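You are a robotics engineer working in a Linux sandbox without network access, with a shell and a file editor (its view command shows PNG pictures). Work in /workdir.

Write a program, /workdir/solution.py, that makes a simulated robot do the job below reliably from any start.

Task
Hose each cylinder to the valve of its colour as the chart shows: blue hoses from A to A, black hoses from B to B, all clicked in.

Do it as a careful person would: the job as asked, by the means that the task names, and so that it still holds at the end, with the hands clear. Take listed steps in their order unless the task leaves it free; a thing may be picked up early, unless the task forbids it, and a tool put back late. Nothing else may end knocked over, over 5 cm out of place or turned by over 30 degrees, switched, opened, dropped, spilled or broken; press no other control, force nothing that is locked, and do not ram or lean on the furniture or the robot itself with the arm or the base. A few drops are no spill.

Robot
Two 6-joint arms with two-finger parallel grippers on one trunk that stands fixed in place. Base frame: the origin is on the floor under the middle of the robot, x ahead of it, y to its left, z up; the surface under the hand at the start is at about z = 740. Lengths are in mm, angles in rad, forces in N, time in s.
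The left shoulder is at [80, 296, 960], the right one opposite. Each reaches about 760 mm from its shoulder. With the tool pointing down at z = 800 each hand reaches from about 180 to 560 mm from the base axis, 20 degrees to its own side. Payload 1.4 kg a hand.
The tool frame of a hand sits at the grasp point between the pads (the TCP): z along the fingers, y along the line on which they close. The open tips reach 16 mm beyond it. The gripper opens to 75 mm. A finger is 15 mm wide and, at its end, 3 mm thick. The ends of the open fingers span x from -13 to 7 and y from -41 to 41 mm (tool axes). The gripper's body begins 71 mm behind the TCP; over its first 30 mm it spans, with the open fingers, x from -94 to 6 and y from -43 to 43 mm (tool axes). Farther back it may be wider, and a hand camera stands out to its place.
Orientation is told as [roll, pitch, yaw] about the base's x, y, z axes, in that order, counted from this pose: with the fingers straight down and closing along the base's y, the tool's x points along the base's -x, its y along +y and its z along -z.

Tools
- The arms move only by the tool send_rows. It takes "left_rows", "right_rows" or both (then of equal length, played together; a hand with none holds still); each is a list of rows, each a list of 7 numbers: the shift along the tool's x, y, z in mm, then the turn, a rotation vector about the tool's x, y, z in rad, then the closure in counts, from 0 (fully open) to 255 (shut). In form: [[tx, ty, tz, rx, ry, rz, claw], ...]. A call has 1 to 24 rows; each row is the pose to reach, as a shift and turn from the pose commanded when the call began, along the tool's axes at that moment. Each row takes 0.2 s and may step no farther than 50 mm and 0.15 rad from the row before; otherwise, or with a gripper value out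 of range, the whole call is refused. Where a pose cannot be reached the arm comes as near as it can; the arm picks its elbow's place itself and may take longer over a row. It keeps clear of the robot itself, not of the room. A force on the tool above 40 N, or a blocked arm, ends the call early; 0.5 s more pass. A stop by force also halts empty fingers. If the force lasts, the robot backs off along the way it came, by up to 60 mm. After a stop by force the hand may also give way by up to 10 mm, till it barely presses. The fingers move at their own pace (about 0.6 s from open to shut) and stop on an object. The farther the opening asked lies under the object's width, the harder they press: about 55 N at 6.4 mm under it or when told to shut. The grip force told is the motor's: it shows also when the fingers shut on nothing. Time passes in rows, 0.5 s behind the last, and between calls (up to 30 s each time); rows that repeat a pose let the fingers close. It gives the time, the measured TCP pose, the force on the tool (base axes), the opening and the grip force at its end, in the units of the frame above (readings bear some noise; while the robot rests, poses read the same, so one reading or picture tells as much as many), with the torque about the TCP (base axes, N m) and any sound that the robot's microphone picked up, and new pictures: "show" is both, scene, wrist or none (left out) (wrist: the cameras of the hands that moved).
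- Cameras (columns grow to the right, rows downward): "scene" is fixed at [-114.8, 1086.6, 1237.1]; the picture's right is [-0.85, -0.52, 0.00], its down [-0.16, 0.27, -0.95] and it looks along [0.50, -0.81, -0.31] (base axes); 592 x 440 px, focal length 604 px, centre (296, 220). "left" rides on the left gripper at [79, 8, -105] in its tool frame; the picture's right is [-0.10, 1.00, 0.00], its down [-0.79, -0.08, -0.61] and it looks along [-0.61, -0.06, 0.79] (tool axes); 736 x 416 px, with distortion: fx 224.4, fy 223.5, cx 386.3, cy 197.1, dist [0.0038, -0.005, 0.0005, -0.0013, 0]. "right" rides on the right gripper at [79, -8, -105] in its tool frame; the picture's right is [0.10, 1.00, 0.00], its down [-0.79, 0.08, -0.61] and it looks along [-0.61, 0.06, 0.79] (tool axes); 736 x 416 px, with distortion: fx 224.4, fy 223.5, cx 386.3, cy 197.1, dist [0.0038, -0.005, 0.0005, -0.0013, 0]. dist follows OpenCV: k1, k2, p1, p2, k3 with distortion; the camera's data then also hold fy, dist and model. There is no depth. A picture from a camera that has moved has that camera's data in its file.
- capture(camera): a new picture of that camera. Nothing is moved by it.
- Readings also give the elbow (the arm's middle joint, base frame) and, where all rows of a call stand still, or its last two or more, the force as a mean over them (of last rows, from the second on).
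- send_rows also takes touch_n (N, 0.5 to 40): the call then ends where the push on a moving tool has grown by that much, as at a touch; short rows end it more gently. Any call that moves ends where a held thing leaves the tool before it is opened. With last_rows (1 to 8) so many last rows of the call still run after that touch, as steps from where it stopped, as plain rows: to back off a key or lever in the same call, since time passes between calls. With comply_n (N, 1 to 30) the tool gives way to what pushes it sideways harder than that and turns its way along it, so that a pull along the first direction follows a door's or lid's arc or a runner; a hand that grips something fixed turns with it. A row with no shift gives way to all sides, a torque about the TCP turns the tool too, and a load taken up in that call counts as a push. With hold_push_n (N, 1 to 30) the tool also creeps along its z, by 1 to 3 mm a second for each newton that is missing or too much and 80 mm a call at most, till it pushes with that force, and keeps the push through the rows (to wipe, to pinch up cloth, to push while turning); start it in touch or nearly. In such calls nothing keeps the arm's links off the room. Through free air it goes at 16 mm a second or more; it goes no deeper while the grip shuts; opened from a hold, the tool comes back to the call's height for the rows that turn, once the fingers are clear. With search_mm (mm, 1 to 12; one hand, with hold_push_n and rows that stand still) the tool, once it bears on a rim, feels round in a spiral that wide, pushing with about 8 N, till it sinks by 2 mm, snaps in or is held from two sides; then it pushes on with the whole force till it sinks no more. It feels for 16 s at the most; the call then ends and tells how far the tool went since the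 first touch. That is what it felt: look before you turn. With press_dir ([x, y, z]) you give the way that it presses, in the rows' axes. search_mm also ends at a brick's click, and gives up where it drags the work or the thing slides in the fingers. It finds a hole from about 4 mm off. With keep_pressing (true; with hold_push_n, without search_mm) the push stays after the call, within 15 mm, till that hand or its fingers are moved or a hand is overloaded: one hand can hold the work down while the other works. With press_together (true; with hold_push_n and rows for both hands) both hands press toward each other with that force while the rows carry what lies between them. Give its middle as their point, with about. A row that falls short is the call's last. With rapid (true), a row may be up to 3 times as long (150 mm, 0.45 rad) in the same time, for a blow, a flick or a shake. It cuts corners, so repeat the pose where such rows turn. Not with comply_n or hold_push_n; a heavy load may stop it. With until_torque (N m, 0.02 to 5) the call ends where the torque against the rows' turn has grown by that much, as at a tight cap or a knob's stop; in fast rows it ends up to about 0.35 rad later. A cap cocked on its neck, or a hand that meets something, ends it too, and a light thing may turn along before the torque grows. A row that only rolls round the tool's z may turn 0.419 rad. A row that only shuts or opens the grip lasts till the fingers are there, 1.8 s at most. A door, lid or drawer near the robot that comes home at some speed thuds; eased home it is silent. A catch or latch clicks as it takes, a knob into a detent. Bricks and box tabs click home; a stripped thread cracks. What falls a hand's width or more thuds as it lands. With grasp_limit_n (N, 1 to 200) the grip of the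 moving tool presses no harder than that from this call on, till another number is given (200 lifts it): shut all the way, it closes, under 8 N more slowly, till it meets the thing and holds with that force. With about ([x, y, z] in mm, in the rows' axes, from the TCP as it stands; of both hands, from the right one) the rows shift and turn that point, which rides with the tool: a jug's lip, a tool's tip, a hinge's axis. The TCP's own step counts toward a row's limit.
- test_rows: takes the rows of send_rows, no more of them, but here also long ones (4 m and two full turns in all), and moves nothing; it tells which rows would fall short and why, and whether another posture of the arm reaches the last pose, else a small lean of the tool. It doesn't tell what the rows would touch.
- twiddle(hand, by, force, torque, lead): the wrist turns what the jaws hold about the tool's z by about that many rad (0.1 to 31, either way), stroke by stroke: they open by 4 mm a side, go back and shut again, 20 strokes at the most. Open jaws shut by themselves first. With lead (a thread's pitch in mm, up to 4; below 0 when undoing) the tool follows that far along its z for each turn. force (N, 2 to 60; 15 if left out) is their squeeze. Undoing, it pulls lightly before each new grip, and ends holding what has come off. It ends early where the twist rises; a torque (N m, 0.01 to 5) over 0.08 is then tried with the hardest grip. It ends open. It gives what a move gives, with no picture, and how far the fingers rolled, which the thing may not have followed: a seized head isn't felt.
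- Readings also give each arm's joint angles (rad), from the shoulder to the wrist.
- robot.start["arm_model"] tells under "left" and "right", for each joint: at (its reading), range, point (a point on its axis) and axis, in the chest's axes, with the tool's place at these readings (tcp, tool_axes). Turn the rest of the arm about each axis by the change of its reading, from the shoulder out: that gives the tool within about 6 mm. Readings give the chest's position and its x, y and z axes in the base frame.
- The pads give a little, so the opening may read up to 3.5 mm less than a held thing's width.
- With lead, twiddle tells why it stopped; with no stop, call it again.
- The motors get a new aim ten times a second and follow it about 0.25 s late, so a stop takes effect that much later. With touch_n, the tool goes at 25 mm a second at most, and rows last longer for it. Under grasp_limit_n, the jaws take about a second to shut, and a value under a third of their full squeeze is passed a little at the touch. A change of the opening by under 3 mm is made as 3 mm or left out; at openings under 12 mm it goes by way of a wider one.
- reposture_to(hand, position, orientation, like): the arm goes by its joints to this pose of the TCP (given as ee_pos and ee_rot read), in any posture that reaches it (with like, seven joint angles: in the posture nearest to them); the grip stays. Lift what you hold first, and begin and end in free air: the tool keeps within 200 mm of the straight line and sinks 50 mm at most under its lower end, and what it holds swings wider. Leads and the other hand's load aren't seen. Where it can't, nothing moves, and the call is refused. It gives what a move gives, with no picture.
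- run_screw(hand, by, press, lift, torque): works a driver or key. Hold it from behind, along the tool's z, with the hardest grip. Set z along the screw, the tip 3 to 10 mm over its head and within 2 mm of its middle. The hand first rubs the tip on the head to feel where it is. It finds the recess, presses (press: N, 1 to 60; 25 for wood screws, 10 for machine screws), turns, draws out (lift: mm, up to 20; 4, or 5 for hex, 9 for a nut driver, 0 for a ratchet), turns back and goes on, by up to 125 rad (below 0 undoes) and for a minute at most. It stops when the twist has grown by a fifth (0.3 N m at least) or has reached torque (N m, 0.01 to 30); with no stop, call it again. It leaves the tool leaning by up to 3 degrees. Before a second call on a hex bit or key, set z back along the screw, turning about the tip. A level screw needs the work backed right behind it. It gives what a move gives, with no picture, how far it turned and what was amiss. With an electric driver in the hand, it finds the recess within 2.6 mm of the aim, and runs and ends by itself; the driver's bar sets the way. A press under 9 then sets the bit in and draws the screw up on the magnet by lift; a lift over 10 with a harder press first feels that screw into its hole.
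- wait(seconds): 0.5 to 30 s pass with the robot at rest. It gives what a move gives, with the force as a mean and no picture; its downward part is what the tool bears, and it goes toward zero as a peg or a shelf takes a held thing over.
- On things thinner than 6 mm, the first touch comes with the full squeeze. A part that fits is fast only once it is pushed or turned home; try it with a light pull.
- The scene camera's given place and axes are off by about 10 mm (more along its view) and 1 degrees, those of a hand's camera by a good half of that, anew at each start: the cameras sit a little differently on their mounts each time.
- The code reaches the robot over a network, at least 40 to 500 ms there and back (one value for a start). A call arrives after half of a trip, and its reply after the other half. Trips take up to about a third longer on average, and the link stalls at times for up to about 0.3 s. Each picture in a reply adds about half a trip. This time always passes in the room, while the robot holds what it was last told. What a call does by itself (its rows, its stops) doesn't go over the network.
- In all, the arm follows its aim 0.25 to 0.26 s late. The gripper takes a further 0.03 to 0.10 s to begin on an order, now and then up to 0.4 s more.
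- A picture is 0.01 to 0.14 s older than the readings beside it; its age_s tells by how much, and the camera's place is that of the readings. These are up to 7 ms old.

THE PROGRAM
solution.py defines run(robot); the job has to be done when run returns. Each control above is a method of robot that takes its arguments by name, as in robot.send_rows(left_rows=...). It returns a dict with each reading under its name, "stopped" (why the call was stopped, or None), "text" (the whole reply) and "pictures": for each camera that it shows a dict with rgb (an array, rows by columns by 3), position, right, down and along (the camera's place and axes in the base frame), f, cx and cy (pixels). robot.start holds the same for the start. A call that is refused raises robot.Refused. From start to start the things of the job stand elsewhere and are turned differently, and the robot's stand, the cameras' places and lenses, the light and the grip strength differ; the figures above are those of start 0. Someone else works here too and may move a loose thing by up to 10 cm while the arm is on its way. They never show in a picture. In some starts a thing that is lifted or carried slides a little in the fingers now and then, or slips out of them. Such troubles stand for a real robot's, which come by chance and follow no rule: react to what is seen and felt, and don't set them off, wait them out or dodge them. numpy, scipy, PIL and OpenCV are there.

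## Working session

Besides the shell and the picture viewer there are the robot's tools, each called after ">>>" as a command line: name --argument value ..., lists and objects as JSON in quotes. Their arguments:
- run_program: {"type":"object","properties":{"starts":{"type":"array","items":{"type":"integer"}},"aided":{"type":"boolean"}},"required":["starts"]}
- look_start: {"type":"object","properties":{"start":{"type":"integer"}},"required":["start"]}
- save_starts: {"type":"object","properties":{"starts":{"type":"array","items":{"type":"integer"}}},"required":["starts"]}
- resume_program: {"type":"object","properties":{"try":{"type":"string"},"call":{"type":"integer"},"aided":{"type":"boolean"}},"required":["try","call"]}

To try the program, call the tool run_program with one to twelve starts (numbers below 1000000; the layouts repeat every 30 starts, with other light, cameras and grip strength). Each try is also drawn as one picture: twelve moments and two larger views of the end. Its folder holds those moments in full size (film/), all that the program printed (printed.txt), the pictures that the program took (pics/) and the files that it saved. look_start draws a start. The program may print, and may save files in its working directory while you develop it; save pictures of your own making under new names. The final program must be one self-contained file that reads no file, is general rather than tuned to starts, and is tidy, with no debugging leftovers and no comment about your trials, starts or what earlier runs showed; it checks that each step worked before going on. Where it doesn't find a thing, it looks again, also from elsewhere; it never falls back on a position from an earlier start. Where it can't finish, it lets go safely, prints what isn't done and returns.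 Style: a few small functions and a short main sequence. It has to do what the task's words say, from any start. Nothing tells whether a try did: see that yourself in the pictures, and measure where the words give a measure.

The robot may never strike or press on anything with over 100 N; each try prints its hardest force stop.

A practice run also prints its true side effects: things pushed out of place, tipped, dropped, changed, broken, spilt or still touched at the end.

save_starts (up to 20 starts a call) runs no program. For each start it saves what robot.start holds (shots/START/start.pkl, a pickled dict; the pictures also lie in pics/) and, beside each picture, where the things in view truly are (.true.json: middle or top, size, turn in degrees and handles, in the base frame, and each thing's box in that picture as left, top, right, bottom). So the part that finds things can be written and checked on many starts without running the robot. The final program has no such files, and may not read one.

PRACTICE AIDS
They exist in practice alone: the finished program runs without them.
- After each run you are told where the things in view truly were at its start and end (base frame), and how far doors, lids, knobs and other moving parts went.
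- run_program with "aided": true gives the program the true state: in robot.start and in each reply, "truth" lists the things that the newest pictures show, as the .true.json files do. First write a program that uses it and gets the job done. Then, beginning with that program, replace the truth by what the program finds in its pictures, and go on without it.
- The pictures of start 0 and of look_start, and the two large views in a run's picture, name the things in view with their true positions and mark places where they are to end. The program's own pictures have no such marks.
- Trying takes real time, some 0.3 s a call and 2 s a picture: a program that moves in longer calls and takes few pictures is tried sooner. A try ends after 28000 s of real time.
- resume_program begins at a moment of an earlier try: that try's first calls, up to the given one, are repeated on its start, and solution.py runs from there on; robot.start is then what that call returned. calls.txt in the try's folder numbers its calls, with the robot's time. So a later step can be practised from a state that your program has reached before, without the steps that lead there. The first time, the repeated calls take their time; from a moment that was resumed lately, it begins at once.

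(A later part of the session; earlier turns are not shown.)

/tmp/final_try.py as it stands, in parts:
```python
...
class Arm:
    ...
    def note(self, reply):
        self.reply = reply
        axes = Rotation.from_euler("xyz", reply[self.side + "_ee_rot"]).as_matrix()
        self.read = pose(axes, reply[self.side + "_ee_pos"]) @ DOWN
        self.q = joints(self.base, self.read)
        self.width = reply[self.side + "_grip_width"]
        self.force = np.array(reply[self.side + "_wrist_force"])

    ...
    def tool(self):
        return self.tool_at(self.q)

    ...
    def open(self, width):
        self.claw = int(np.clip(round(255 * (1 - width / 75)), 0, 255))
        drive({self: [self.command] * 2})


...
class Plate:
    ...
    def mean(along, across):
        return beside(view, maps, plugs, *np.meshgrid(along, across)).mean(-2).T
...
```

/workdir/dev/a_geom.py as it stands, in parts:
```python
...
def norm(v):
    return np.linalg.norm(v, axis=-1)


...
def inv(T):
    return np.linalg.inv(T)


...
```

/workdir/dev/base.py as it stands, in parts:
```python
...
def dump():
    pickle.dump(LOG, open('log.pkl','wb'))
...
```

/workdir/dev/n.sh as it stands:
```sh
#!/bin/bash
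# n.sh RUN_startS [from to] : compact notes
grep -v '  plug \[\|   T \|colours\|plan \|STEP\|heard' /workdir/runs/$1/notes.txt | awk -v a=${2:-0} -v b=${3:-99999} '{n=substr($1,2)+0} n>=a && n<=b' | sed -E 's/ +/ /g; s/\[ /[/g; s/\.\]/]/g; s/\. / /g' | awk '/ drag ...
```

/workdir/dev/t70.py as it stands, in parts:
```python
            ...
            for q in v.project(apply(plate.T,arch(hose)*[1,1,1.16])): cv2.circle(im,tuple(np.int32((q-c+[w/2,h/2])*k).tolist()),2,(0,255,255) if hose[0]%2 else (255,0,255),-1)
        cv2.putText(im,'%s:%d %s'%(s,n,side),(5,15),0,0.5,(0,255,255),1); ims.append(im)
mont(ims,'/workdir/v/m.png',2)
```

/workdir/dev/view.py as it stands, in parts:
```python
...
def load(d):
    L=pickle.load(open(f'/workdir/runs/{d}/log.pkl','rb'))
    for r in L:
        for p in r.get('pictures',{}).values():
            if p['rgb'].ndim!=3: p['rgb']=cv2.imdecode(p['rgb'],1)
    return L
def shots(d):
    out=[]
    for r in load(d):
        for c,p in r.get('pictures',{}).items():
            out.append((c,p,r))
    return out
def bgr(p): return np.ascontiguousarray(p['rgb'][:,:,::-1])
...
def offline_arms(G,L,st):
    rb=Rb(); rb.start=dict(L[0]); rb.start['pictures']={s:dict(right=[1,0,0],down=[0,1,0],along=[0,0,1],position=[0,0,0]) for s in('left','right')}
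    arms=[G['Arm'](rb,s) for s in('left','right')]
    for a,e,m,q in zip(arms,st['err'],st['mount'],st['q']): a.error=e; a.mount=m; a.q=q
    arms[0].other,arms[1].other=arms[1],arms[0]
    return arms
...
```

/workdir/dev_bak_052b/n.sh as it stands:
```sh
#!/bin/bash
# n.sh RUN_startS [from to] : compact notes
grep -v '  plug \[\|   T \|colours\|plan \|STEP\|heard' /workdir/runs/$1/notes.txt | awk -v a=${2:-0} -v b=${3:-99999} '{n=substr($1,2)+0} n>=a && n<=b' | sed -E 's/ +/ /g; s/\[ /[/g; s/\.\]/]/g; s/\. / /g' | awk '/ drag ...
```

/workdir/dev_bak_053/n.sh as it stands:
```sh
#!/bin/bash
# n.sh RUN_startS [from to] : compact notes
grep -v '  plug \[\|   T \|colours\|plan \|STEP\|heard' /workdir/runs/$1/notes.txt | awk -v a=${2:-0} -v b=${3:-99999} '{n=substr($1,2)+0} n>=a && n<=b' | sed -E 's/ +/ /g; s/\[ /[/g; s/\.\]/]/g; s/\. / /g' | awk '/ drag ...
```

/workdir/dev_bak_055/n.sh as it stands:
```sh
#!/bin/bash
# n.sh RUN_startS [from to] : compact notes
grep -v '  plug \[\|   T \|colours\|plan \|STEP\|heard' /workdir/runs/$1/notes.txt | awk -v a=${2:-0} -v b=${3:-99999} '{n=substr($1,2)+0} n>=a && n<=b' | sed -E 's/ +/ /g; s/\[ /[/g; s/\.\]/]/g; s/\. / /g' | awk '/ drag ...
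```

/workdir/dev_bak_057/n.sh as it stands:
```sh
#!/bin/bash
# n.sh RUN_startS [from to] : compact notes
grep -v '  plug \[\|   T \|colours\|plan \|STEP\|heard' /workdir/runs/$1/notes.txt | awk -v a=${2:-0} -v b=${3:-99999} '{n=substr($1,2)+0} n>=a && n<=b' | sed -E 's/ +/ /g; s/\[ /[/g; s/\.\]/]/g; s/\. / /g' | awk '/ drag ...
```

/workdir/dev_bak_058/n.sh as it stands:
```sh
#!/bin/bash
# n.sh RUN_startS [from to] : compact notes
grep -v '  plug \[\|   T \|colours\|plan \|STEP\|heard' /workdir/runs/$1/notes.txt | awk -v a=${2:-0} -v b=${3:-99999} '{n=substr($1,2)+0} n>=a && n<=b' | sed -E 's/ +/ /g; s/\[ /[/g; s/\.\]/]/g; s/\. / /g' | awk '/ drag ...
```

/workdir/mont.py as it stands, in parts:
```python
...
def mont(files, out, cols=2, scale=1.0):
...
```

```bash
cd /workdir/dev; cat t42.py | head -20; cat > t114.py <<'EOF'
# model tilt of the plug (forward, sideways) and the force reading before and after each pulse
from t42 import *
import re, glob, sys
from collections import defaultdict
np.set_printoptions(suppress=True,linewidth=220)
T=defaultdict(list)
for d in sorted(glob.glob('/workdir/runs/05[67]_start*')):
    L=pickle.load(open(d+'/log.pkl','rb')); st=[r for r in L if r.get('tag')=='cal'][0]['st']; arms=offline_arms(G,L,st)
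    calls={r['n']:r for r in L if r.get('call')=='send_rows'}; hov=[r for r in L if r.get('tag')=='hover']
    first={}
    for l in open(d+'/notes.txt'):
        m=re.search(r'STEP \((\d+), (\d+)\)',l)
        if m: hose=int(m[1]),int(m[2])
        m=re.search(r'\[(\d+) .*\] drag (\w+) ',l)
        if m: first[m[2]]=True
        m=re.search(r'\[(\d+) .*\] pulse (\w+) (\S+) (\d+)\+(\d+) \[(.*?)\] \[(.*?)\] sunk (\S+) (\w+)',l)
        if m:
            n=int(m[1]); side=m[2]; arm=arms[side=='right']; h=[h for h in hov if h['n']<n and h['side']==side][-1]
            arm.note(calls[max(k for k in calls if k<=h['n'])]); g=inv(arm.tool)@h['plug']
            ks=sorted(k for k in calls if k<=n)[-2:]; out=[]
            for k in ks:
                arm.note(calls[k]); P=inv(h['frame'])@arm.tool@g; out+=[*np.degrees(np.arcsin(-P[:2,0])),*(h['frame'][:3,:3].T@arm.force)]
            T[hose[side=='right']].append((d[-12:],first.pop(side,False),float(m[3]),int(m[4]),int(m[5]),*out,float(m[8]),m[9]=='True'))
pickle.dump(dict(T),open('/tmp/pulses.pkl','wb'))
for p in sorted(T):
    A=np.array([t[2:] for t in T[p] if t[1]],float)
    print('port',p,len(A),A.mean(0).round(1),'sd',A[:,[3,4,8,9]].std(0).round(1))
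for t in T[1]:
    if t[1] or t[-1]: print(t[0],'F' if t[1] else ' ',np.array(t[2:],float).round(1))
EOF
python3 t114.py
```

```text
# offline: survey logic on the saved survey pictures of a run
from view import *
import time
G={'dbg':dbg,'keep':keep}
for f in 'a_geom b_kin c_arm d_plate e_plugs f_fetch'.split(): exec(open(f+'.py').read(),G)
globals().update(G)
def setup(d):
    L=load(d); st=[r for r in L if r.get('tag')=='cal'][0]['st']; arms=offline_arms(G,L,st)
    plate=Plate(arms); plate.place=st['place']; return L,arms,plate
def view_at(L,arms,n):
    r=[r for r in L if r['n']==n and r.get('pictures')][0]; side=list(r['pictures'])[0]
    last=[x for x in L if x['n']<n and x.get('call') in('send_rows','wait')][-1]
    for a in arms: a.note(last)
    arm=arms[side=='right']; return arm,View(r['pictures'][side],arm.tool@arm.eye())
if __name__=='__main__':
    L,arms,plate=setup(sys.argv[1]); col=sys.argv[2]; looks=[]; hoses=[]; ims=[]
    for n in map(int,sys.argv[3].split(',')):
        arm,v=view_at(L,arms,n); lk=Look(v,col,arm.tool[:3,3]+[100,0,0],280); looks.append(lk); m=np.dstack([lk.tube,0*lk.tube,lk.bare]); im=np.ascontiguousarray(np.uint8(v.rgb)[...,::-1]); ims.append(im); len(sys.argv)>4 and ims.append(np.uint8(m*255))
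        for p in lk.plugs:
            h=Lying(lk,p)
port 0 24 [ 0.7 25.   0.   0.7 -0.1  1.1  0.3  7.8  1.1 -0.3  1.6  0.6  5.   9.7  1. ] sd [0.2 0.4 0.3 0.3]
port 1 40 [ 0.7 24.6  5.2  0.4 -0.3  3.9  0.1  5.2  0.8 -0.1  1.3 -0.3  6.2  7.4  0.3] sd [1.1 0.3 1.1 0.3]
port 2 11 [ 0.7 24.9  3.6  0.8 -0.1  3.2  0.9  5.5  1.2 -0.3  2.3  0.5  4.5 11.3  0.9] sd [0.2 0.6 0.2 0.6]
port 3 12 [ 0.7 25.   0.   0.7  0.3  1.   0.1  7.8  1.1  0.2  1.4 -0.2  6.5  9.5  0.8] sd [0.1 0.3 0.3 0.2]
port 4 11 [ 0.7 25.   0.   0.6 -0.3  0.6 -0.2  8.2  1.2 -0.3  1.4  1.   4.9  8.6  0.8] sd [0.2 0.2 0.3 0.2]
port 5 12 [ 0.7 25.   0.   0.9 -0.3  1.5 -0.1  7.5  1.1 -0.2  1.  -0.1  5.6 10.4  0.8] sd [0.3 0.4 0.3 0.2]
port 6 14 [ 0.8 25.   0.   0.7  0.5  3.5 -0.1  5.8  1.1  0.2  2.9 -0.   4.6 11.1  0.9] sd [0.5 0.2 0.4 0.2]
port 7 12 [ 0.7 25.   0.   0.8  0.3  0.8 -0.5  6.6  1.2  0.2  0.7 -0.6  6.3 10.3  0.9] sd [0.3 0.3 0.3 0.2]
port 8 12 [ 0.7 25.   0.   0.7 -0.4  0.7 -0.5  8.9  1.  -0.4  1.2 -0.1  4.8  9.3  0.9] sd [0.1 0.2 0.4 0.2]
port 9 12 [ 0.7 25.   0.   1.  -0.1  1.   0.2  8.   1.1 -0.4  1.1  0.1  5.1 11.3  1. ] sd [0.2 0.2 0.3 0.3]
port 10 24 [ 0.7 25.   0.   1.   0.5  1.6 -0.2  6.9  1.1  0.3  0.7  0.3  6.1 11.4  0.7] sd [0.2 0.4 0.3 0.4]
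port 11 18 [ 0.7 25.   0.   0.9  0.5  1.1  0.3  8.5  1.1  0.4  0.5  0.3  6.4 10.1  0.9] sd [0.2 0.3 0.3 0.3]
056_start151 F [ 0.7 25.   5.   0.5  0.   3.3  0.1  6.2  1.  -0.1  6.  -0.   2.  11.5  1. ]
056_start152 F [ 0.7 25.   5.   0.4 -0.6  6.4 -1.5  3.4  0.8 -0.5 -1.1 -0.4  7.7  5.8  0. ]
056_start152 F [ 0.7 25.   6.   0.4  0.1  5.   0.1  3.7  0.9  0.1  1.8 -0.4  8.4  6.8  0. ]
056_start152 F [-2.8 20.   6.  -2.9  0.1  5.5 -0.1  2.8 -2.9 -0.   0.3  0.5  7.6  8.2  0. ]
056_start153 F [ 0.7 25.   4.   0.6 -0.2  2.9  0.2  5.6  1.1 -0.2  9.7  0.1 -2.3  9.2  1. ]
056_start157 F [ 0.7 22.   5.   0.8 -0.2  4.7  0.3  4.5  1.4 -0.2  5.9 -0.7  0.4 10.5  1. ]
056_start158 F [ 0.7 25.   5.   0.6  0.2  4.4 -1.3  5.1  0.5  0.3  0.6 -0.5  7.2  4.4  0. ]
056_start158 F [ 2.4 25.   4.   2.2 -0.1 -3.7  0.6 11.6  2.5  0.3 -5.   0.5 10.7  3.6  0. ]
056_start158 F [ 2.4 25.   4.   1.6 -0.2  1.2  0.8  6.8  2.2  0.7 -9.6 -2.2 19.1  3.6  0. ]
056_start160 F [ 0.7 25.   6.   0.4 -0.5  5.2  0.3  3.5  0.7 -0.1  1.4  0.   7.6  4.6  0. ]
056_start160 F [ 0.7 24.   6.   0.6 -1.   4.8  1.1  3.4  0.6 -0.6 -0.1 -0.8  6.1  8.7  0. ]
056_start160 F [-1.  25.   5.  -1.1 -0.7  3.6  0.1  5.2 -1.1 -0.6  2.   0.3  3.1  7.9  0. ]
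056_start160 F [-2.8 25.   6.  -3.1 -1.2  5.5  0.8  1.5 -2.8 -0.4 -4.6  0.4 12.6  8.6  0. ]
056_start161 F [ 0.7 22.   5.   0.9 -0.5  7.1 -0.2  3.8  0.9 -0.4  2.2  0.3  6.5  8.5  0. ]
056_start161   [ 3.8 27.   6.   3.5  1.  -2.7 -0.2 10.4  4.4 -0.5  6.3  1.7  2.9 10.9  1. ]
056_start164 F [ 0.7 25.   6.   0.5 -0.4  5.4  0.4  4.9  0.9 -0.   0.6  0.8  5.8  6.3  0. ]
056_start164 F [-1.  25.   5.  -1.1 -0.3  4.9 -0.1  2.5 -1.1  0.1 -0.1 -0.7  7.7  5.2  0. ]
056_start166 F [ 0.7 25.   6.   0.2 -0.6  5.9  0.1  4.   0.5 -0.4  1.   0.2  3.7  7.2  0. ]
056_start170 F [ 0.7 25.   6.   0.4 -0.6  4.5  0.3  5.9  0.6 -0.2 -2.6 -0.8  9.3  6.5  0. ]
056_start170 F [ 2.4 25.   5.   1.9 -0.4  2.3  0.7  7.3  2.2 -0.3 -0.3 -0.4 10.2  4.3  0. ]
056_start170 F [ 4.1 25.   4.   3.6 -0.4 -0.2 -0.8  9.6  3.7 -0.2 -2.4 -1.2  9.5  3.8  0. ]
056_start170 F [ 0.7 25.   6.   0.6 -0.2  5.6 -0.1  4.2  0.6 -0.1  0.5 -0.5  9.3  6.8  0. ]
056_start174 F [ 0.7 25.   5.   1.1 -0.5  5.2  0.7  3.1  1.5 -0.3  7.  -0.1  1.6 10.5  1. ]
056_start176 F [ 0.7 25.   5.   0.2 -0.1  1.8  0.6  7.   0.4  0.1 -1.1 -0.5  7.2  4.9  0. ]
056_start176   [-5.6 22.   4.  -5.8  0.1  1.1 -0.7 10.3 -5.3  0.4  2.4 -0.9  6.   9.4  1. ]
057_start182 F [ 0.7 25.   6.   0.3 -0.3  2.4  0.6  6.9  1.3 -0.2  4.4  0.2  2.6 10.   1. ]
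057_start183 F [ 0.7 25.   3.   0.3  0.2  3.  -0.3  6.   0.6  0.1 -3.8 -0.9 11.3  3.6  0. ]
057_start183 F [ 0.7 25.   4.   0.5  0.2  3.2  0.1  7.   1.2 -0.1  2.5  0.4  5.1 11.4  1. ]
057_start187 F [ 0.7 22.   5.   0.1 -0.4  5.5  0.6  4.3  0.6 -0.3  1.1 -0.4  7.7  6.8  0. ]
057_start187   [-2.5 20.   6.  -2.7  0.1 -2.8  0.3  6.8 -1.9 -0.2  4.9  1.5  3.1 11.2  1. ]
057_start188 F [ 0.7 25.   5.   0.3 -0.8  5.9  0.   3.3  0.6 -0.2  2.8 -1.3  3.8  4.   0. ]
057_start188 F [ 0.7 25.   6.   0.6 -0.4  4.7  0.9  4.6  1.1  0.   7.2  1.2  0.6 10.2  1. ]
057_start190 F [ 0.7 25.   6.   0.8 -0.3  3.5  0.8  5.2  1.3 -0.   5.5  0.3  1.6 11.6  1. ]
057_start191 F [ 0.7 25.   4.   0.7 -0.5  1.4 -0.3  7.8  0.5 -0.4 -3.9 -0.7 13.6  8.3  0. ]
057_start191   [ 3.8 27.   5.   3.3  0.8 -1.3  0.1  7.5  4.3 -0.3  2.1 -0.1  7.3 10.9  1. ]
057_start194 F [ 0.7 25.   6.   0.8 -0.5  5.3 -0.7  6.   1.3 -0.3  3.5 -1.2  3.8 11.   1. ]
057_start196 F [ 0.7 25.   6.   0.9 -0.4  5.6  0.4  3.1  1.  -0.3  5.8 -0.8 -1.3 12.4  1. ]
057_start200 F [ 0.7 25.   6.   0.7  0.1  3.1  0.5  4.1  1.2  0.   5.   0.3  3.5  9.4  1. ]
057_start202 F [ 0.7 25.   4.   0.1 -0.4  5.5 -0.3  2.9  0.4 -0.2  2.8 -0.4  3.   3.6  0. ]
057_start202 F [ 0.7 25.   6.   0.5  0.1  0.9 -1.2  7.6  0.2  0.5 -2.4 -2.3 10.6  7.3  0. ]
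057_start204 F [ 0.7 25.   4.   0.1  0.   4.8 -0.8  6.   0.6  0.1  0.6 -1.1  6.9  4.6  0. ]
057_start204 F [ 0.7 25.   5.   0.4 -0.4  5.3  0.5  3.7  0.5 -0.4  0.9  0.4  7.9  4.8  0. ]
057_start204 F [ 0.7 25.   5.   0.9 -0.1  3.6  0.1  5.7  1.4  0.1  3.9  1.1  2.1 10.6  1. ]
057_start206 F [ 0.7 25.   6.   0.6  0.2 -0.2 -0.4  7.8  1.1  0.2  2.   0.4  5.9 10.   1. ]
```

```bash
cd /workdir/dev; W=600 ./n.sh 057_start202 600 672 | grep -v '>>' | cut -c1-500; grep -h 'drag left' ../runs/057_start202/notes.txt | sed -n 5,7p | cut -c1-700; cat > m2.py <<'EOF'
import sys, glob, os, cv2, numpy as np
ims=[]
for a in sys.argv[2:]:
    s,ns=a.split(':'); d=f'/workdir/runs/{sys.argv[1]}_start{s}/pics'
    S={int(os.path.basename(f).split('_')[0]):f for f in glob.glob(d+'/*.png')}
    for n in map(int,ns.split(',')):
        n=max(k for k in S if k<=n); im=cv2.imread(S[n]); im=cv2.resize(im[60:300,280:520],None,fx=2,fy=2,interpolation=cv2.INTER_CUBIC); cv2.putText(im,'%s:%s'%(s,os.path.basename(S[n])),(5,15),0,0.5,(0,255,255),1); ims.append(im)
c=3
while len(ims)%c: ims.append(0*ims[0])
cv2.imwrite('/workdir/v/m.png',np.vstack([np.hstack(ims[i:i+c]) for i in range(0,len(ims),c)]))
EOF
ls ../runs/057_start202/pics | grep png | sed 's/.png//;s/_left/l/;s/_right/r/' | sort -n | awk '{n=$1+0; if(n>615 && n<730) printf "%s ",$1}'
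```

```text
[603 756s] pick right [449 -207 747] clutter 0 0 miss [-0.3 -0.3 -2.2] 13.4 [-1 -0.6 -0.4]
[616 790s] standing [(0.9, [266.0, -1.0, 741.0]), (0.66, [241.0, -7.0, 741.0])]
[616 790s] lifted 1.81
[622 799s] take left [265.2 -5.1 741.1] axis [0.111 0.185 -0.976] miss [-1.71 1.59 0.23 -0.01 -0 0.01] 0.02 13.7
[626 804s] top q0.76[-0.7 0.4] q0.60[2.5 -1.5]
[632 812s] land left [8.7 -0.5 4.6] [0 0 0 0 0 0] q0.62[-0.5 0.4] 13.5 2 
[656 830s] drag left 59 hole -4.6 [8.3 -0.9 1 ] ..9.. 6.5:[-2.5 0.3 -0.3] 6.5:[-2.5 0.2 -0.6] press 4.0 side 1.0 upright 5.5
[665 842s] land left [5.9 1.3 0.5] [7.8 -1.3 8.8] [-0 -0.01 0 -0.01 -0.01 -0 ] q0.43[-1 0.2] 13.3 2 
[671 850s] drag left 59 hole 1.6 [6.3 -3.6 -1.5] 3.5:[-0.4 0.5 -2.6] 3.5:[-0.8 0.3 -2.7] press 6.0 side -0.1 upright 3.1
[540 686s] drag left 56 hole 1.1 [11.7 -1.2 -1.3] 3.5:[11.9 -1.2 -1.5] 4.0:[11.8 -1.1 -1.5] 4.5:[10.2 -0.5 -1.5] 4.5:[ 8.3  0.  -1.5] 4.5:[ 6.9  0.3 -1.1] 5.0:[ 1.7 -0.3 -1.7] 5.0:[ 1.7 -0.2 -1.7] 5.5:[ 1.6 -0.2 -1.7] press 6.0 side 0.6 upright 4.0
[656 830s] drag left 59 hole -4.6 [ 8.3 -0.9  1. ] 3.0:[ 8.1 -0.8  1.1] 3.5:[ 7.8 -0.8  1.2] 4.0:[ 7.4 -0.7  1.4] 4.5:[ 6.8 -0.6  1.4] 5.0:[ 6.6 -0.5  1.4] 5.5:[ 5.8 -0.3  1.5] 6.0:[ 6.8 -0.3  0.3] 6.5:[4.4 0.3 0.3] 6.5:[2.2 0.8 0.4] 6.5:[-2.5  0.3 -0.3] 6.5:[-2.5  0.2 -0.6] press 4.0 side 1.0 upright 5.5
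[671 850s] drag left 59 hole 1.6 [ 6.3 -3.6 -1.5] 3.5:[-0.4  0.5 -2.6] 3.5:[-0.8  0.3 -2.7] press 6.0 side -0.1 upright 3.1
640r 642r 644r 648r 663l 665l 667l 677l 678r 681l 684l 686l 688l 690l 692l 694l 696l 698l 700l 702l 704l 706l 713l 715l 718l 720l 722l 726r 729r 
```

```bash
cd /workdir/dev; cat > m2.py <<'EOF'
from view import *
ims=[]
for a in sys.argv[2:]:
    s,ns=a.split(':')
    S={r['n']:(c,p,r) for c,p,r in shots(sys.argv[1]+'_start'+s)}
    for n in map(int,ns.split(',')):
        n=max(k for k in S if k<=n); c,p,r=S[n]; im=cv2.resize(bgr(p)[90:250,320:480],None,fx=2.5,fy=2.5,interpolation=cv2.INTER_CUBIC); cv2.putText(im,'%s:%d %s'%(s,n,c),(5,15),0,0.5,(0,255,255),1); ims.append(im)
mont(ims,'/workdir/v/m.png',4)
EOF
python3 m2.py 057 202:625,632,644,646,654,661,665,669 188:690,700,704,730
```

```text
(no output)
```

View /workdir/v/m.png

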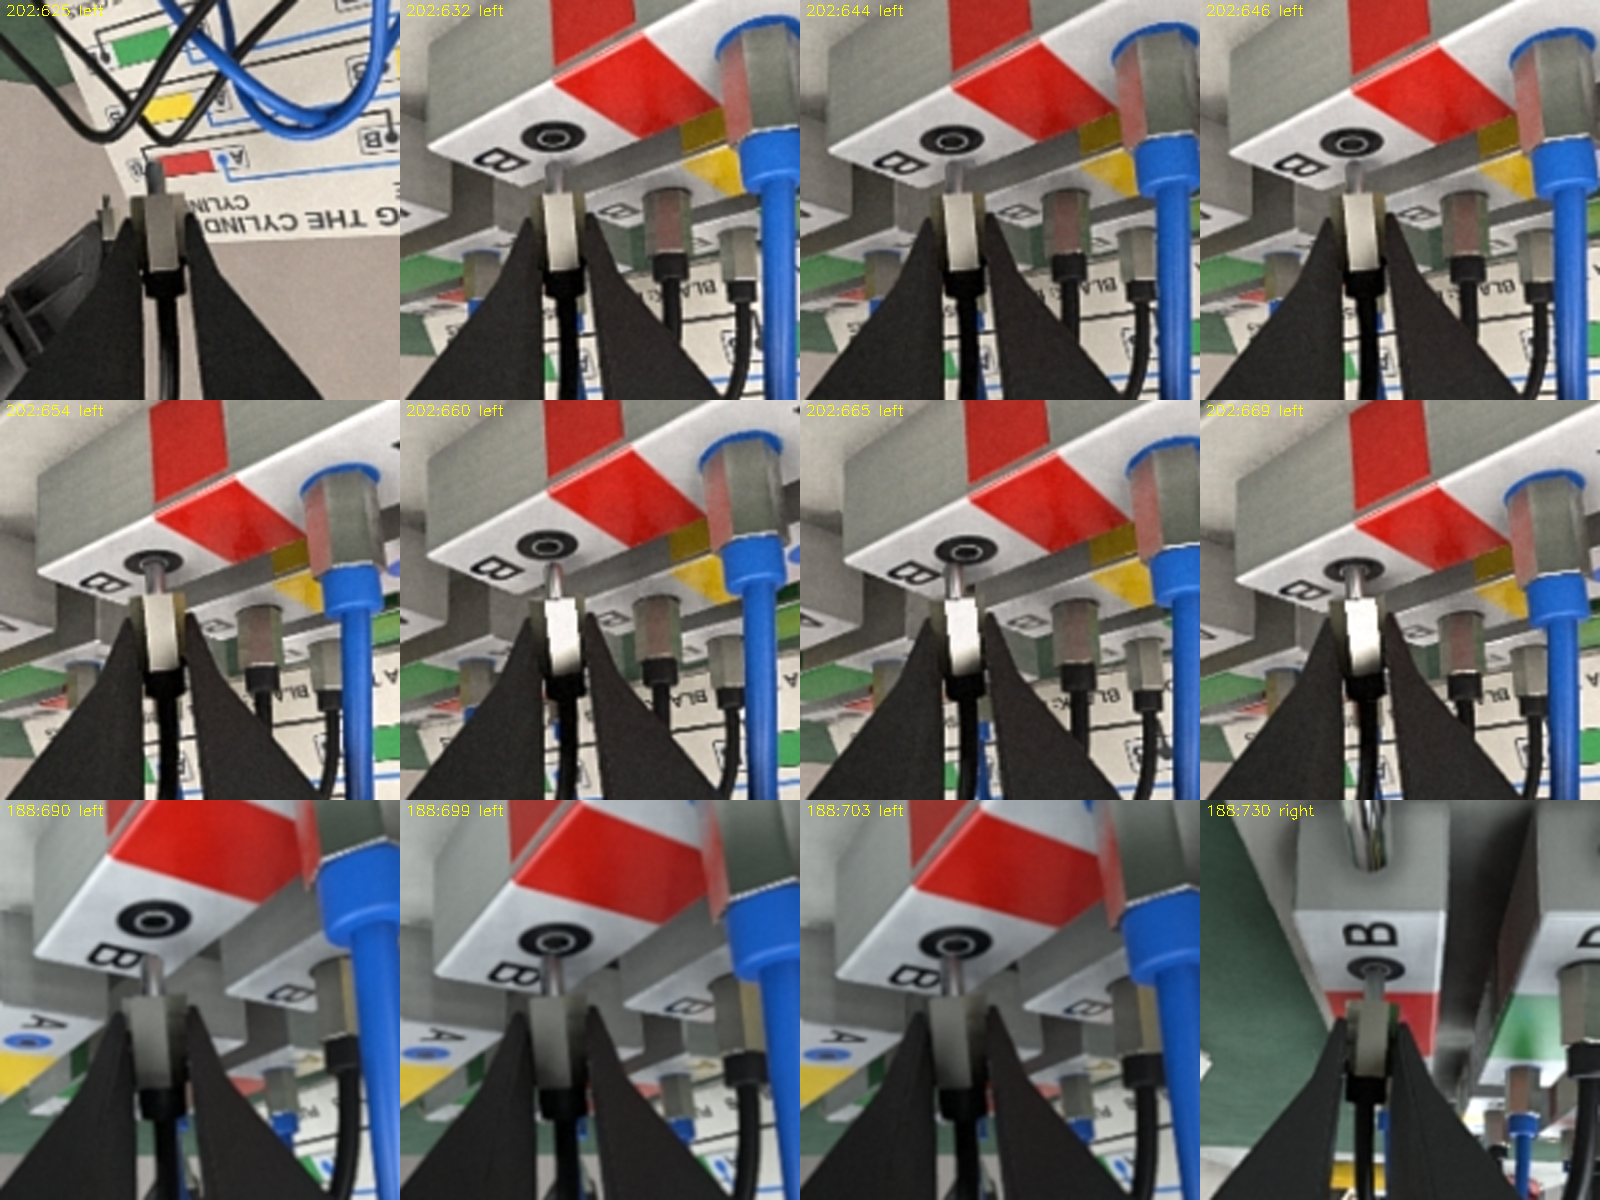

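```bash
cd /workdir/dev; cat > t115.py <<'EOF'
import numpy as np
from scipy.optimize import minimize
N=34; L=340.; ds=L/N; s=(np.arange(N+1))*ds
k0=np.where(abs(s-L/2)<48.7,1/31.,0); k0*=np.pi/(k0.sum()*ds)
def solve(span,h,t1,t2):
    a=np.array([28*np.sin(t1),28*np.cos(t1)]); b=np.array([span-28*np.sin(t2),h+28*np.cos(t2)])
    def th(x): return np.r_[t1,x,np.pi-t2]
    w=np.r_[0.5,np.ones(N-1),0.5]*ds
    E=lambda x:((np.diff(th(x))/w-k0)**2*w).sum()*100
    c=lambda x:a+ds*np.array([np.sin(x).sum(),np.cos(x).sum()])-b
    r=minimize(E,np.linspace(t1,np.pi-t2,N),constraints=dict(type='eq',fun=c),method='SLSQP',options=dict(maxiter=500))
    k=np.diff(th(r.x))/w-k0
    return 1000*k[0],1000*k[-1],1000*k[N//2],28+ds*np.cumsum(np.cos(r.x)).max()
R=np.radians
for span,h,t1,t2 in [(150,0,0,0),(179,0,0,0),(191,0,0,0),(191,16,0,21),(215,0,0,0),(215,16,0,21),(215,0,21,21),(215,60,0,21),(215,80,0,21),(215,80,0,42),(215,120,0,42),(215,120,0,56),(215,170,0,56),(215,170,0,21),(215,0,0,21),(190,120,0,42),(170,170,0,56),(191,80,0,21),(191,80,0,42),(150,80,0,21),(150,16,0,21)]:
    print(span,h,t1,t2,np.round(solve(span,h,R(t1),R(t2)),1))
EOF
python3 t115.py; cat > t116.py <<'EOF'
from t42 import *
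import re, glob, sys
from collections import defaultdict
np.set_printoptions(suppress=True,linewidth=220)
T=defaultdict(list)
for d in sorted(glob.glob('/workdir/runs/05[67]_start*')):
    L=pickle.load(open(d+'/log.pkl','rb')); st=[r for r in L if r.get('tag')=='cal'][0]['st']; arms=offline_arms(G,L,st)
    calls={r['n']:r for r in L if r.get('call')=='send_rows'}; hov=[r for r in L if r.get('tag')=='hover']; seen=set()
    for l in open(d+'/notes.txt'):
        m=re.search(r'STEP \((\d+), (\d+)\)',l)
        if m: hose=int(m[1]),int(m[2])
        m=re.search(r'\[(\d+) .*\] drag (\w+) .* upright (\S+)',l)
        if m and (hose,m[2]) not in seen:
            seen.add((hose,m[2])); n=int(m[1]); side=m[2]; h=[h for h in hov if h['n']<n and h['side']==side][-1]; r=calls[max(k for k in calls if k<=n)]; R=h['frame'][:3,:3].T
            T[hose[side=='right']].append([*(R@r[side+'_wrist_force']),*(R@r[side+'_torque']*1000),r[side+'_grasp_force'],float(m[3]),int(d.split('start')[1])])
for p in sorted(T): print(p,len(T[p]),np.mean(T[p],0).round(1))
print(np.array(T[1]).round(1))
EOF
python3 t116.py
```

```text
150 0 0 0 [ 10.8  10.8  -8.5 169.5]
179 0 0 0 [ 14.7  14.7 -11.3 161.8]
191 0 0 0 [ 16.4  16.4 -12.6 157.9]
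191 16 0 21 [ 11.7   8.4 -10.  169. ]
215 0 0 0 [ 20.3  20.3 -15.1 148.6]
215 16 0 21 [ 15.4  11.5 -12.5 161.1]
215 0 21 21 [  7.1   7.1  -9.7 159.6]
215 60 0 21 [ 13.1  16.3 -13.3 178.4]
215 80 0 21 [ 12.4  18.9 -14.1 185.1]
215 80 0 42 [  9.3   8.9 -11.3 185.3]
215 120 0 42 [  8.7  14.6 -13.2 196.1]
215 120 0 56 [  7.    7.8 -11.4 194.7]
215 170 0 56 [  7.7  16.  -14.9 205.6]
215 170 0 21 [ 13.8  35.9 -20.4 218.7]
215 0 0 21 [ 16.6  10.1 -12.5 153.3]
190 120 0 42 [  4.6  12.3 -10.9 201.2]
170 170 0 56 [  0.4  12.8 -11.2 210.5]
191 80 0 21 [  8.4  15.9 -11.7 192.1]
191 80 0 42 [  5.5   6.6  -8.9 191.1]
150 80 0 21 [  2.2  11.9  -8.2 199.2]
150 16 0 21 [  6.1   3.8  -6.  178.8]
0 24 [  1.2   0.2   7.9 -29.3 -84.6  20.1  56.7   4.8 177.7]
1 24 [  4.3   0.2   4.9   6.6 -70.4  -2.3  56.7   5.4 177.7]
2 11 [  4.    0.7   5.1 -29.1 -55.1  11.5  56.5   6.6 194.2]
3 12 [  1.4   0.2   9.   13.6 -61.6  -4.7  56.5   5.4 193.6]
4 11 [  1.1   0.2   7.7  11.8 -77.  -10.8  56.7   4.6 194.2]
5 12 [  1.1  -0.1   7.7  17.3 -43.5 -15.8  56.4   6.2 193.6]
6 12 [  3.2   0.1   5.9 -20.5 -70.5  14.1  56.4   7.1 193.6]
7 12 [  1.2  -0.3   8.6  25.8 -55.7 -14.5  56.5   6.  193.6]
8 12 [  1.2  -0.3   8.2   0.9 -82.6  13.4  56.5   5.5 193.6]
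9 12 [  0.5   0.4   8.1   1.5 -26.4  -1.6  56.6   6.8 193.6]
10 24 [  1.4  -0.1   7.5 -40.2 -60.9  11.   56.9   7.8 177.7]
11 24 [  1.   -0.1   8.9 -28.7 -56.1  -3.9  56.8   6.  177.7]
[[   2.2   -0.7    7.9   13.2 -102.1    0.    59.9    6.7  151. ]
 [   7.5   -0.6    2.   -46.8 -114.6   19.5   60.1    5.1  152. ]
 [   2.5   -1.1    5.7    4.7  -80.6   39.8   60.2    4.9  153. ]
 [   5.2    0.3    5.3   17.7  -26.5   39.8   56.3    6.   157. ]
 [   3.9    0.8    4.9  -59.6 -104.6  -10.5   60.3    3.8  158. ]
 [   7.1   -0.3    2.6   49.6 -156.4  -29.7   52.1    4.6  160. ]
 [   7.     0.8    3.2    6.5 -121.8  -11.2   53.2    6.9  161. ]
 [   3.9   -0.4    5.5  -16.  -161.5   67.6   56.9    5.8  164. ]
 [   6.8    1.     1.5  -14.6 -143.5   -0.1   53.2    5.5  166. ]
 [   3.5    0.4    5.5   -8.2  -80.4    8.8   59.7    5.   170. ]
 [   3.8    0.2    3.9  -11.5 -138.   -51.3   58.5    5.8  174. ]
 [   1.1    1.3    6.8   11.3  -16.4   50.1   54.9    3.9  176. ]
 [   3.     1.2    6.4  -31.5  -26.2  -30.4   60.     5.7  182. ]
 [   5.2   -0.6    4.    50.5 -146.9  -79.7   60.4    4.2  183. ]
 [   5.1   -0.4    4.2   11.6  -83.9  -10.8   55.7    4.5  187. ]
 [   6.4    0.8    3.8    9.9  -91.6   20.1   59.9    3.4  188. ]
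 [   2.7   -0.1    5.8   22.8  -89.3   20.3   51.5    6.6  190. ]
 [  -0.    -0.3   10.    49.3  122.    -8.7   52.9    6.8  191. ]
 [   4.7    0.6    5.4   94.3  266.3  -87.2   56.4    6.8  194. ]
 [   7.1    0.9    2.8   44.1  -87.8   30.7   52.4    7.5  196. ]
 [   2.9    0.1    3.5  -14.1  -88.   -31.    59.3    5.   200. ]
 [   6.6   -0.2    4.4   11.  -102.    40.9   52.8    5.5  202. ]
 [   4.6    0.5    6.1  -40.2  -56.9  -40.7   59.1    3.7  204. ]
 [   0.5   -0.3    6.1    5.7  -58.    -0.2   54.9    6.   206. ]]
```

```bash
cd /workdir/dev; cat > t117.py <<'EOF'
import re, sys, glob, numpy as np
for f in sorted(glob.glob('/workdir/runs/05[67]_start*/notes.txt')):
    run=f.split('/')[3]; hose=None; out=[]; done=False
    for l in open(f):
        m=re.search(r'STEP \((\d+), (\d+)\)',l)
        if m: hose=int(m[1]),int(m[2])
        if hose!=(1,11) or done: continue
        m=re.search(r'\] take left .*axis \[(.*?)\] miss \[(.*?)\] (\S+) (\S+)',l)
        if m: out.append('ax%s w%s'%(np.round(np.degrees(np.array(m[1].split(),float)[:2])).astype(int),m[4]))
        m=re.search(r'\] drag left \d+ hole (\S+) (.*) press (\S+) side (\S+) upright (\S+)',l)
        if m:
            P=np.array([p.split() for p in re.findall(r'\[(.*?)\]',m[2])],float); pulls=re.findall(r'(\S+):',m[2])
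            out.append('h%s x%s z%s pull %s up %s'%(m[1],' '.join('%.0f'%x for x in P[:,0]),' '.join('%.1f'%x for x in P[[0,len(P)//2,-1],2]),pulls[-1],m[5]))
        m=re.search(r'\] pulse left (\S+) (\d+)\+(\d+) \[(.*?)\] \[(.*?)\] sunk (\S+) (\w+)',l)
        if m: out.append('x%s>%s %s'%(m[4].split()[0],m[5].split()[0],m[7][0])); done=True
    print(run[-3:],*out)
EOF
python3 t117.py
```

```text
151 ax[ 6 11] w13.5 h-3.6 x8 6 6 4 3 3 2 -0 -3 -3 -3 z0.7 0.7 -0.3 pull 5.5 up 6.7 x-1.1>-0.8 T
152 ax[ 0 13] w13.4 h-3.8 x10 8 6 5 3 2 0 -3 -3 z0.7 0.6 -0.0 pull 4.0 up 5.1 x0.8>1.5 F
153 ax[ 9 11] w13.6 h-2.4 x8 5 5 3 -1 -1 -1 z0.1 0.2 -0.4 pull 4.0 up 4.9 x-0.2>0. T
157 ax[-5 13] w13.6 h-4.1 x10 10 10 9 8 3 2 1 -4 -4 -4 z0.9 0.8 0.2 pull 6.0 up 6.0 x-2.3>-1.6 T
158 ax[ 0 13] w13.4 h-2.1 x11 11 10 7 6 6 5 4 2 -1 -1 -1 z0.0 -0.1 -0.2 pull 6.0 up 3.8 x1.1>2.3 F
160 ax[ 1 14] w12.0 h-1.3 x8 6 6 0 0 0 z-0.3 -0.7 -0.9 pull 4.0 up 4.6 x3.5>4.3 F
161 ax[ 0 14] w11.9 h-4.1 x10 8 6 4 2 0 -1 -4 -6 -6 -6 z0.8 -0.2 0.3 pull 4.0 up 6.9 x-4.4>-3.9 F
164 ax[-1 15] w11.5 h-5.0 x12 11 10 8 7 4 3 -0 -2 -4 -6 -6 -6 z1.6 1.6 1.2 pull 5.0 up 5.8 x-3.2>-2.6 F
166 ax[ 0 13] w13.7 h-5.0 x8 8 8 6 5 3 1 0 -4 -4 z1.4 0.7 0.1 pull 5.5 up 5.5 x1.3>2.6 F
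170 ax[ 0 14] w13.3 h-3.1 x9 9 8 7 6 4 2 1 -3 -3 -3 z0.4 0.4 -0.5 pull 5.5 up 5.0 x-1.>-0.1 F
174 ax[ 3 11] w13.3 h-2.1 x8 5 3 -0 -0 -0 -1 z0.0 -0.8 -0.4 pull 4.0 up 5.8 x0.7>0.9 T
176 ax[-7 13] w13.3 h-0.7 x7 1 1 0 0 z-0.5 -1.1 -1.2 pull 4.0 up 3.9 x3.1>3.7 F
182 ax[ 5 11] w13.5 h-2.0 x10 7 6 6 4 2 -1 -1 z0.0 -0.2 -0.9 pull 4.0 up 5.7 x0.3>0.3 T
183 ax[ 6 11] w13.3 h-3.3 x8 7 8 6 6 3 2 -1 -0 z0.5 -0.1 -0.7 pull 5.0 up 4.2 h1.1 x7 3 3 z-1.3 -2.0 -2.4 pull 3.5 up 3.4 x6.3>6.8 F
187 ax[ 7 11] w13.6 h-3.4 x11 10 9 9 8 6 5 3 0 -3 -3 -4 z0.6 0.8 -1.0 pull 6.0 up 4.5 x0.3>1.2 F
188 ax[ 3 11] w13.4 h-1.7 x8 6 6 5 4 4 0 1 1 z-0.2 -0.0 -0.7 pull 4.5 up 3.4 x4.7>5. F
190 ax[ 7 11] w13.4 h-3.0 x9 7 6 3 2 0 -3 -3 z0.4 0.5 -0.5 pull 4.0 up 6.6 x-1.7>-1.3 T
191 ax[ 4 11] w13.7 h-4.8 x11 10 10 9 8 6 3 1 -0 -3 -7 -7 -7 z1.1 1.6 0.5 pull 6.0 up 6.8 x-4.5>-3.6 F
194 ax[ 5 10] w13.7 h-3.4 x11 10 9 7 4 3 0 -3 -3 -3 z0.6 0.7 0.0 pull 5.0 up 6.8 x-0.9>-1. T
196 ax[ 2 11] w13.7 h-3.5 x10 9 9 9 7 5 4 2 1 -0 -2 -6 -6 -6 z0.6 1.4 1.0 pull 7.0 up 7.5 x-3.6>-3.1 T
200 ax[ 2 11] w13.4 h-2.0 x8 8 5 3 -1 -1 -1 z-0.0 -0.1 -0.2 pull 4.0 up 5.0 x0.2>0.7 T
202 ax[ 6 11] w13.7 h-4.6 x8 8 8 7 7 7 6 7 4 2 -2 -2 z1.0 1.5 -0.6 pull 6.5 up 5.5 h1.6 x6 -0 -1 z-1.5 -2.6 -2.7 pull 3.5 up 3.1 x6.2>7.3 F
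204 ax[ 5 11] w13.2 h0.1 x8 7 5 2 2 z-0.9 -0.8 -1.8 pull 3.5 up 3.7 x4.9>5.8 F
206 ax[ 9 11] w13.4 h-3.5 x9 7 6 6 4 2 -0 -3 -4 -4 z0.6 1.3 0.3 pull 5.0 up 6.0 x-2.4>-2.1 T
```

```bash
cd /workdir/dev; cat > t118.py <<'EOF'
# true tilt minus the model's of a held plug at each hover picture, for one port
import pickle,sys,glob,re,numpy as np
port=int(sys.argv[2]); side='left' if port%4<2 else 'right'
for d in sorted(glob.glob('/workdir/runs/%s_start*'%sys.argv[1])):
    L=pickle.load(open(d+'/log.pkl','rb'))
    truth={r['n']:r['truth'] for r in L if r.get('truth') and r.get('pictures')}
    ev=[]; hose=None; span=[]
    for l in open(d+'/notes.txt'):
        if not l.startswith('['): continue
        n=int(l[1:].split()[0]); m=re.search(r'STEP \((\d+), (\d+)\)',l)
        if m: hose=int(m[1]),int(m[2])
        if hose and port in hose:
            span.append(n)
            if '] take ' in l: ev.append((n,'TAKE'))
            if '] land '+side in l: ev.append((n+.5,'L'))
            if '] drag '+side in l: ev.append((n,'R'+l.split()[-1]))
            if '] pulse '+side in l: ev.append((n,'*' if 'True' in l else '.'))
    if not span: continue
    for h in L:
        if h.get('tag')=='hover' and h['side']==side and span[0]<=h['n']<=span[-1]:
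            c=(h['plug']@[-19,0,0,1])[:3]
            t=min((t for t in truth.get(h['n'],[]) if 'plug' in t['name']),key=lambda t:np.linalg.norm(t['centre']-c),default=None)
            if t and np.linalg.norm(t['centre']-c)<25 and t['tilt']>4: ev.append((h['n'],'%+.0f'%(t['tilt']-np.degrees(np.arccos(-h['plug'][2,0])))))
    print(d[-3:],*[e for _,e in sorted(ev)][:60])
EOF
python3 t118.py '05[67]' 1; echo; python3 t118.py 057 5;  echo; python3 t118.py 057 11
```

```text
151 TAKE +0 -0 L -1 -1 -0 -0 -0 -1 -1 -0 -1 -0 R6.7 *
152 TAKE +5 +5 L +5 +5 +5 +5 +4 +4 +5 +5 R5.1 . . . . . . . +28 +27 +27 L +28 +27 L TAKE TAKE +10 +11 L +10 +10 +10 +10 +10 +10 +10 +10 +11 +10 R5.4 . . . . . . . +27 +27 L +27 +28 +27 +27 +27 +27 +27
153 TAKE -0 -1 L -1 -0 -0 +0 -0 -0 R4.9 *
157 TAKE -0 -1 L -1 -1 -1 -1 -1 -2 -2 -1 -1 -1 R6.0 *
158 TAKE +7 +6 L +6 +7 +7 +7 +6 +6 +6 +6 +6 +7 +7 R3.8 . . . . . . . +12 +13 +12 L +12 +12 +12 +12 +12 +12 +12 +12 +12 R3.3 . . +14 +15 L +15 +15 +14 +15 +15 +14 +14 +14 R3.1 . . TAKE
160 TAKE +6 +6 L +6 +6 +6 +6 +6 R4.6 . . . . . . . +31 +32 +31 L +32 +31 L TAKE TAKE +5 +5 L +5 +5 +5 +5 +5 +5 +4 +6 +7 +7 R6.5 . . . . . . . +16 +16 +17 L +16 +16 +16 +16 +16 +16 +16 +16 R1.4
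161 TAKE +0 -0 L -0 -0 -0 -0 -0 R6.9 . . *
164 TAKE +13 +13 L +13 +13 +12 +12 +12 +12 +12 +12 +12 +13 +13 +13 R5.8 . . . . . . . +24 +25 +25 L +24 +25 +25 +24 +25 +24 +24 +24 +23 R5.1 . . . . . . . +41 +41 L +41 +41 +41 +41 +41 +40 R1.5 +41 +41 L +41 +40
166 TAKE +5 +5 L +4 +5 +4 +4 +5 +4 +4 +5 +5 R5.5 . . . . . . . +35 +36 +36 L +36 +35 L TAKE TAKE TAKE
170 TAKE L R5.0 . . . . . . . +9 +8 +8 L +8 +7 +8 +8 +8 +7 +7 +7 +8 +8 R4.1 . . . . . . . +9 +8 L +8 +8 +8 +8 +8 +8 +7 +8 +8 R3.9 . . . . . . . TAKE L R4.9 . . . . .
174 TAKE -1 -1 L -2 -2 -1 -1 -1 -2 R5.8 *
176 TAKE L R3.9 . . *
182 TAKE -0 +0 L +0 -1 -0 -1 -1 -0 +0 R5.7 *
183 TAKE L R4.2 L R3.4 . . L R2.1 L TAKE L R6.4 *
187 TAKE L R4.5 . *
188 TAKE L R3.4 . . . . . L R1.5 L R1.2 L R2.1 L R-0.8 L R0.9 TAKE L R5.8 *
190 TAKE -2 -2 L -2 -3 -3 -3 -2 -3 -3 R6.6 *
191 TAKE -3 -2 -3 L -3 -3 -3 -3 -3 -3 -3 -3 -3 -3 R6.8 . . *
194 TAKE -2 -2 L -2 -2 -3 -2 -3 -3 -2 -2 -3 R6.8 *
196 TAKE L R7.5 *
200 TAKE -0 -0 L -0 -1 -1 -0 -0 -1 R5.0 *
202 TAKE L R5.5 L R3.1 . . . . . L TAKE L R7.1 . . . . L TAKE TAKE TAKE L R12.8
204 TAKE L R3.7 . . . . . L R2.4 L TAKE L R3.4 . . . . . L R2.2 L R3.1 L TAKE L R6.2 *
206 TAKE -0 -1 L -1 -0 -1 -1 -1 -1 -1 -1 -1 R6.0 *

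182 TAKE L R5.8 *
183 TAKE +1 +1 +1 L +0 +0 +0 +0 +0 +0 +0 +1 +1 +1 R7.1 *
187 TAKE -0 -0 L -1 -0 -0 -1 -1 -1 R7.3 *
188 TAKE -0 +0 +0 L -0 -0 -0 -0 +0 -1 R5.0 *
190 TAKE L R6.5 *
191 TAKE +1 +0 L +0 -1 +0 +1 +0 +0 R6.0 *
194 TAKE +5 +4 +4 L +4 +4 +4 +4 +4 +4 R6.0 . *
196 TAKE -2 -2 -2 L -3 -3 -2 -2 -3 -3 -3 -3 -2 -2 -2 R7.8 *
200 TAKE -2 -2 L -2 -1 -1 -2 -2 -1 -2 -2 R6.1 *
202 TAKE +1 -0 L -1 -1 -0 -0 -0 -0 -0 +0 +1 +1 R6.8 *
204 TAKE +5 +5 +5 L +5 +5 +5 +6 +6 R4.6 . *
206 TAKE +2 +2 L +1 +1 +1 +2 +2 +1 +1 R5.5 *

182 TAKE -0 -1 L -1 -1 -0 -0 -0 -1 R6.1 *
183 TAKE L R5.5 TAKE L R5.8 *
187 TAKE L R4.7 *
188 TAKE L R5.8 TAKE L R5.9 *
190 TAKE +0 +0 L -0 -0 -0 -0 -0 -0 R5.1 *
191 TAKE +4 +4 L +4 +4 +4 +4 +4 R4.8 . *
194 TAKE -1 -1 L -1 -1 -1 +0 -0 -0 -0 R6.3 *
196 TAKE L R4.7 *
200 TAKE -1 -1 L -1 -1 -0 -1 -1 -1 R6.0 *
202 TAKE L R7.2 TAKE L R5.9 TAKE TAKE TAKE L R7.2 *
204 TAKE -0 -1 L -1 -1 -1 -0 +1 +0 +0 R6.0 TAKE +2 +1 L +1 +1 +1 +2 +2 +2 R6.0 TAKE +3 +3 L +2 +2 +2 +3 +4 +3 R6.3 . *
206 TAKE -0 -0 L -0 -0 -0 -0 -0 +0 -1 -0 R7.0 *
```

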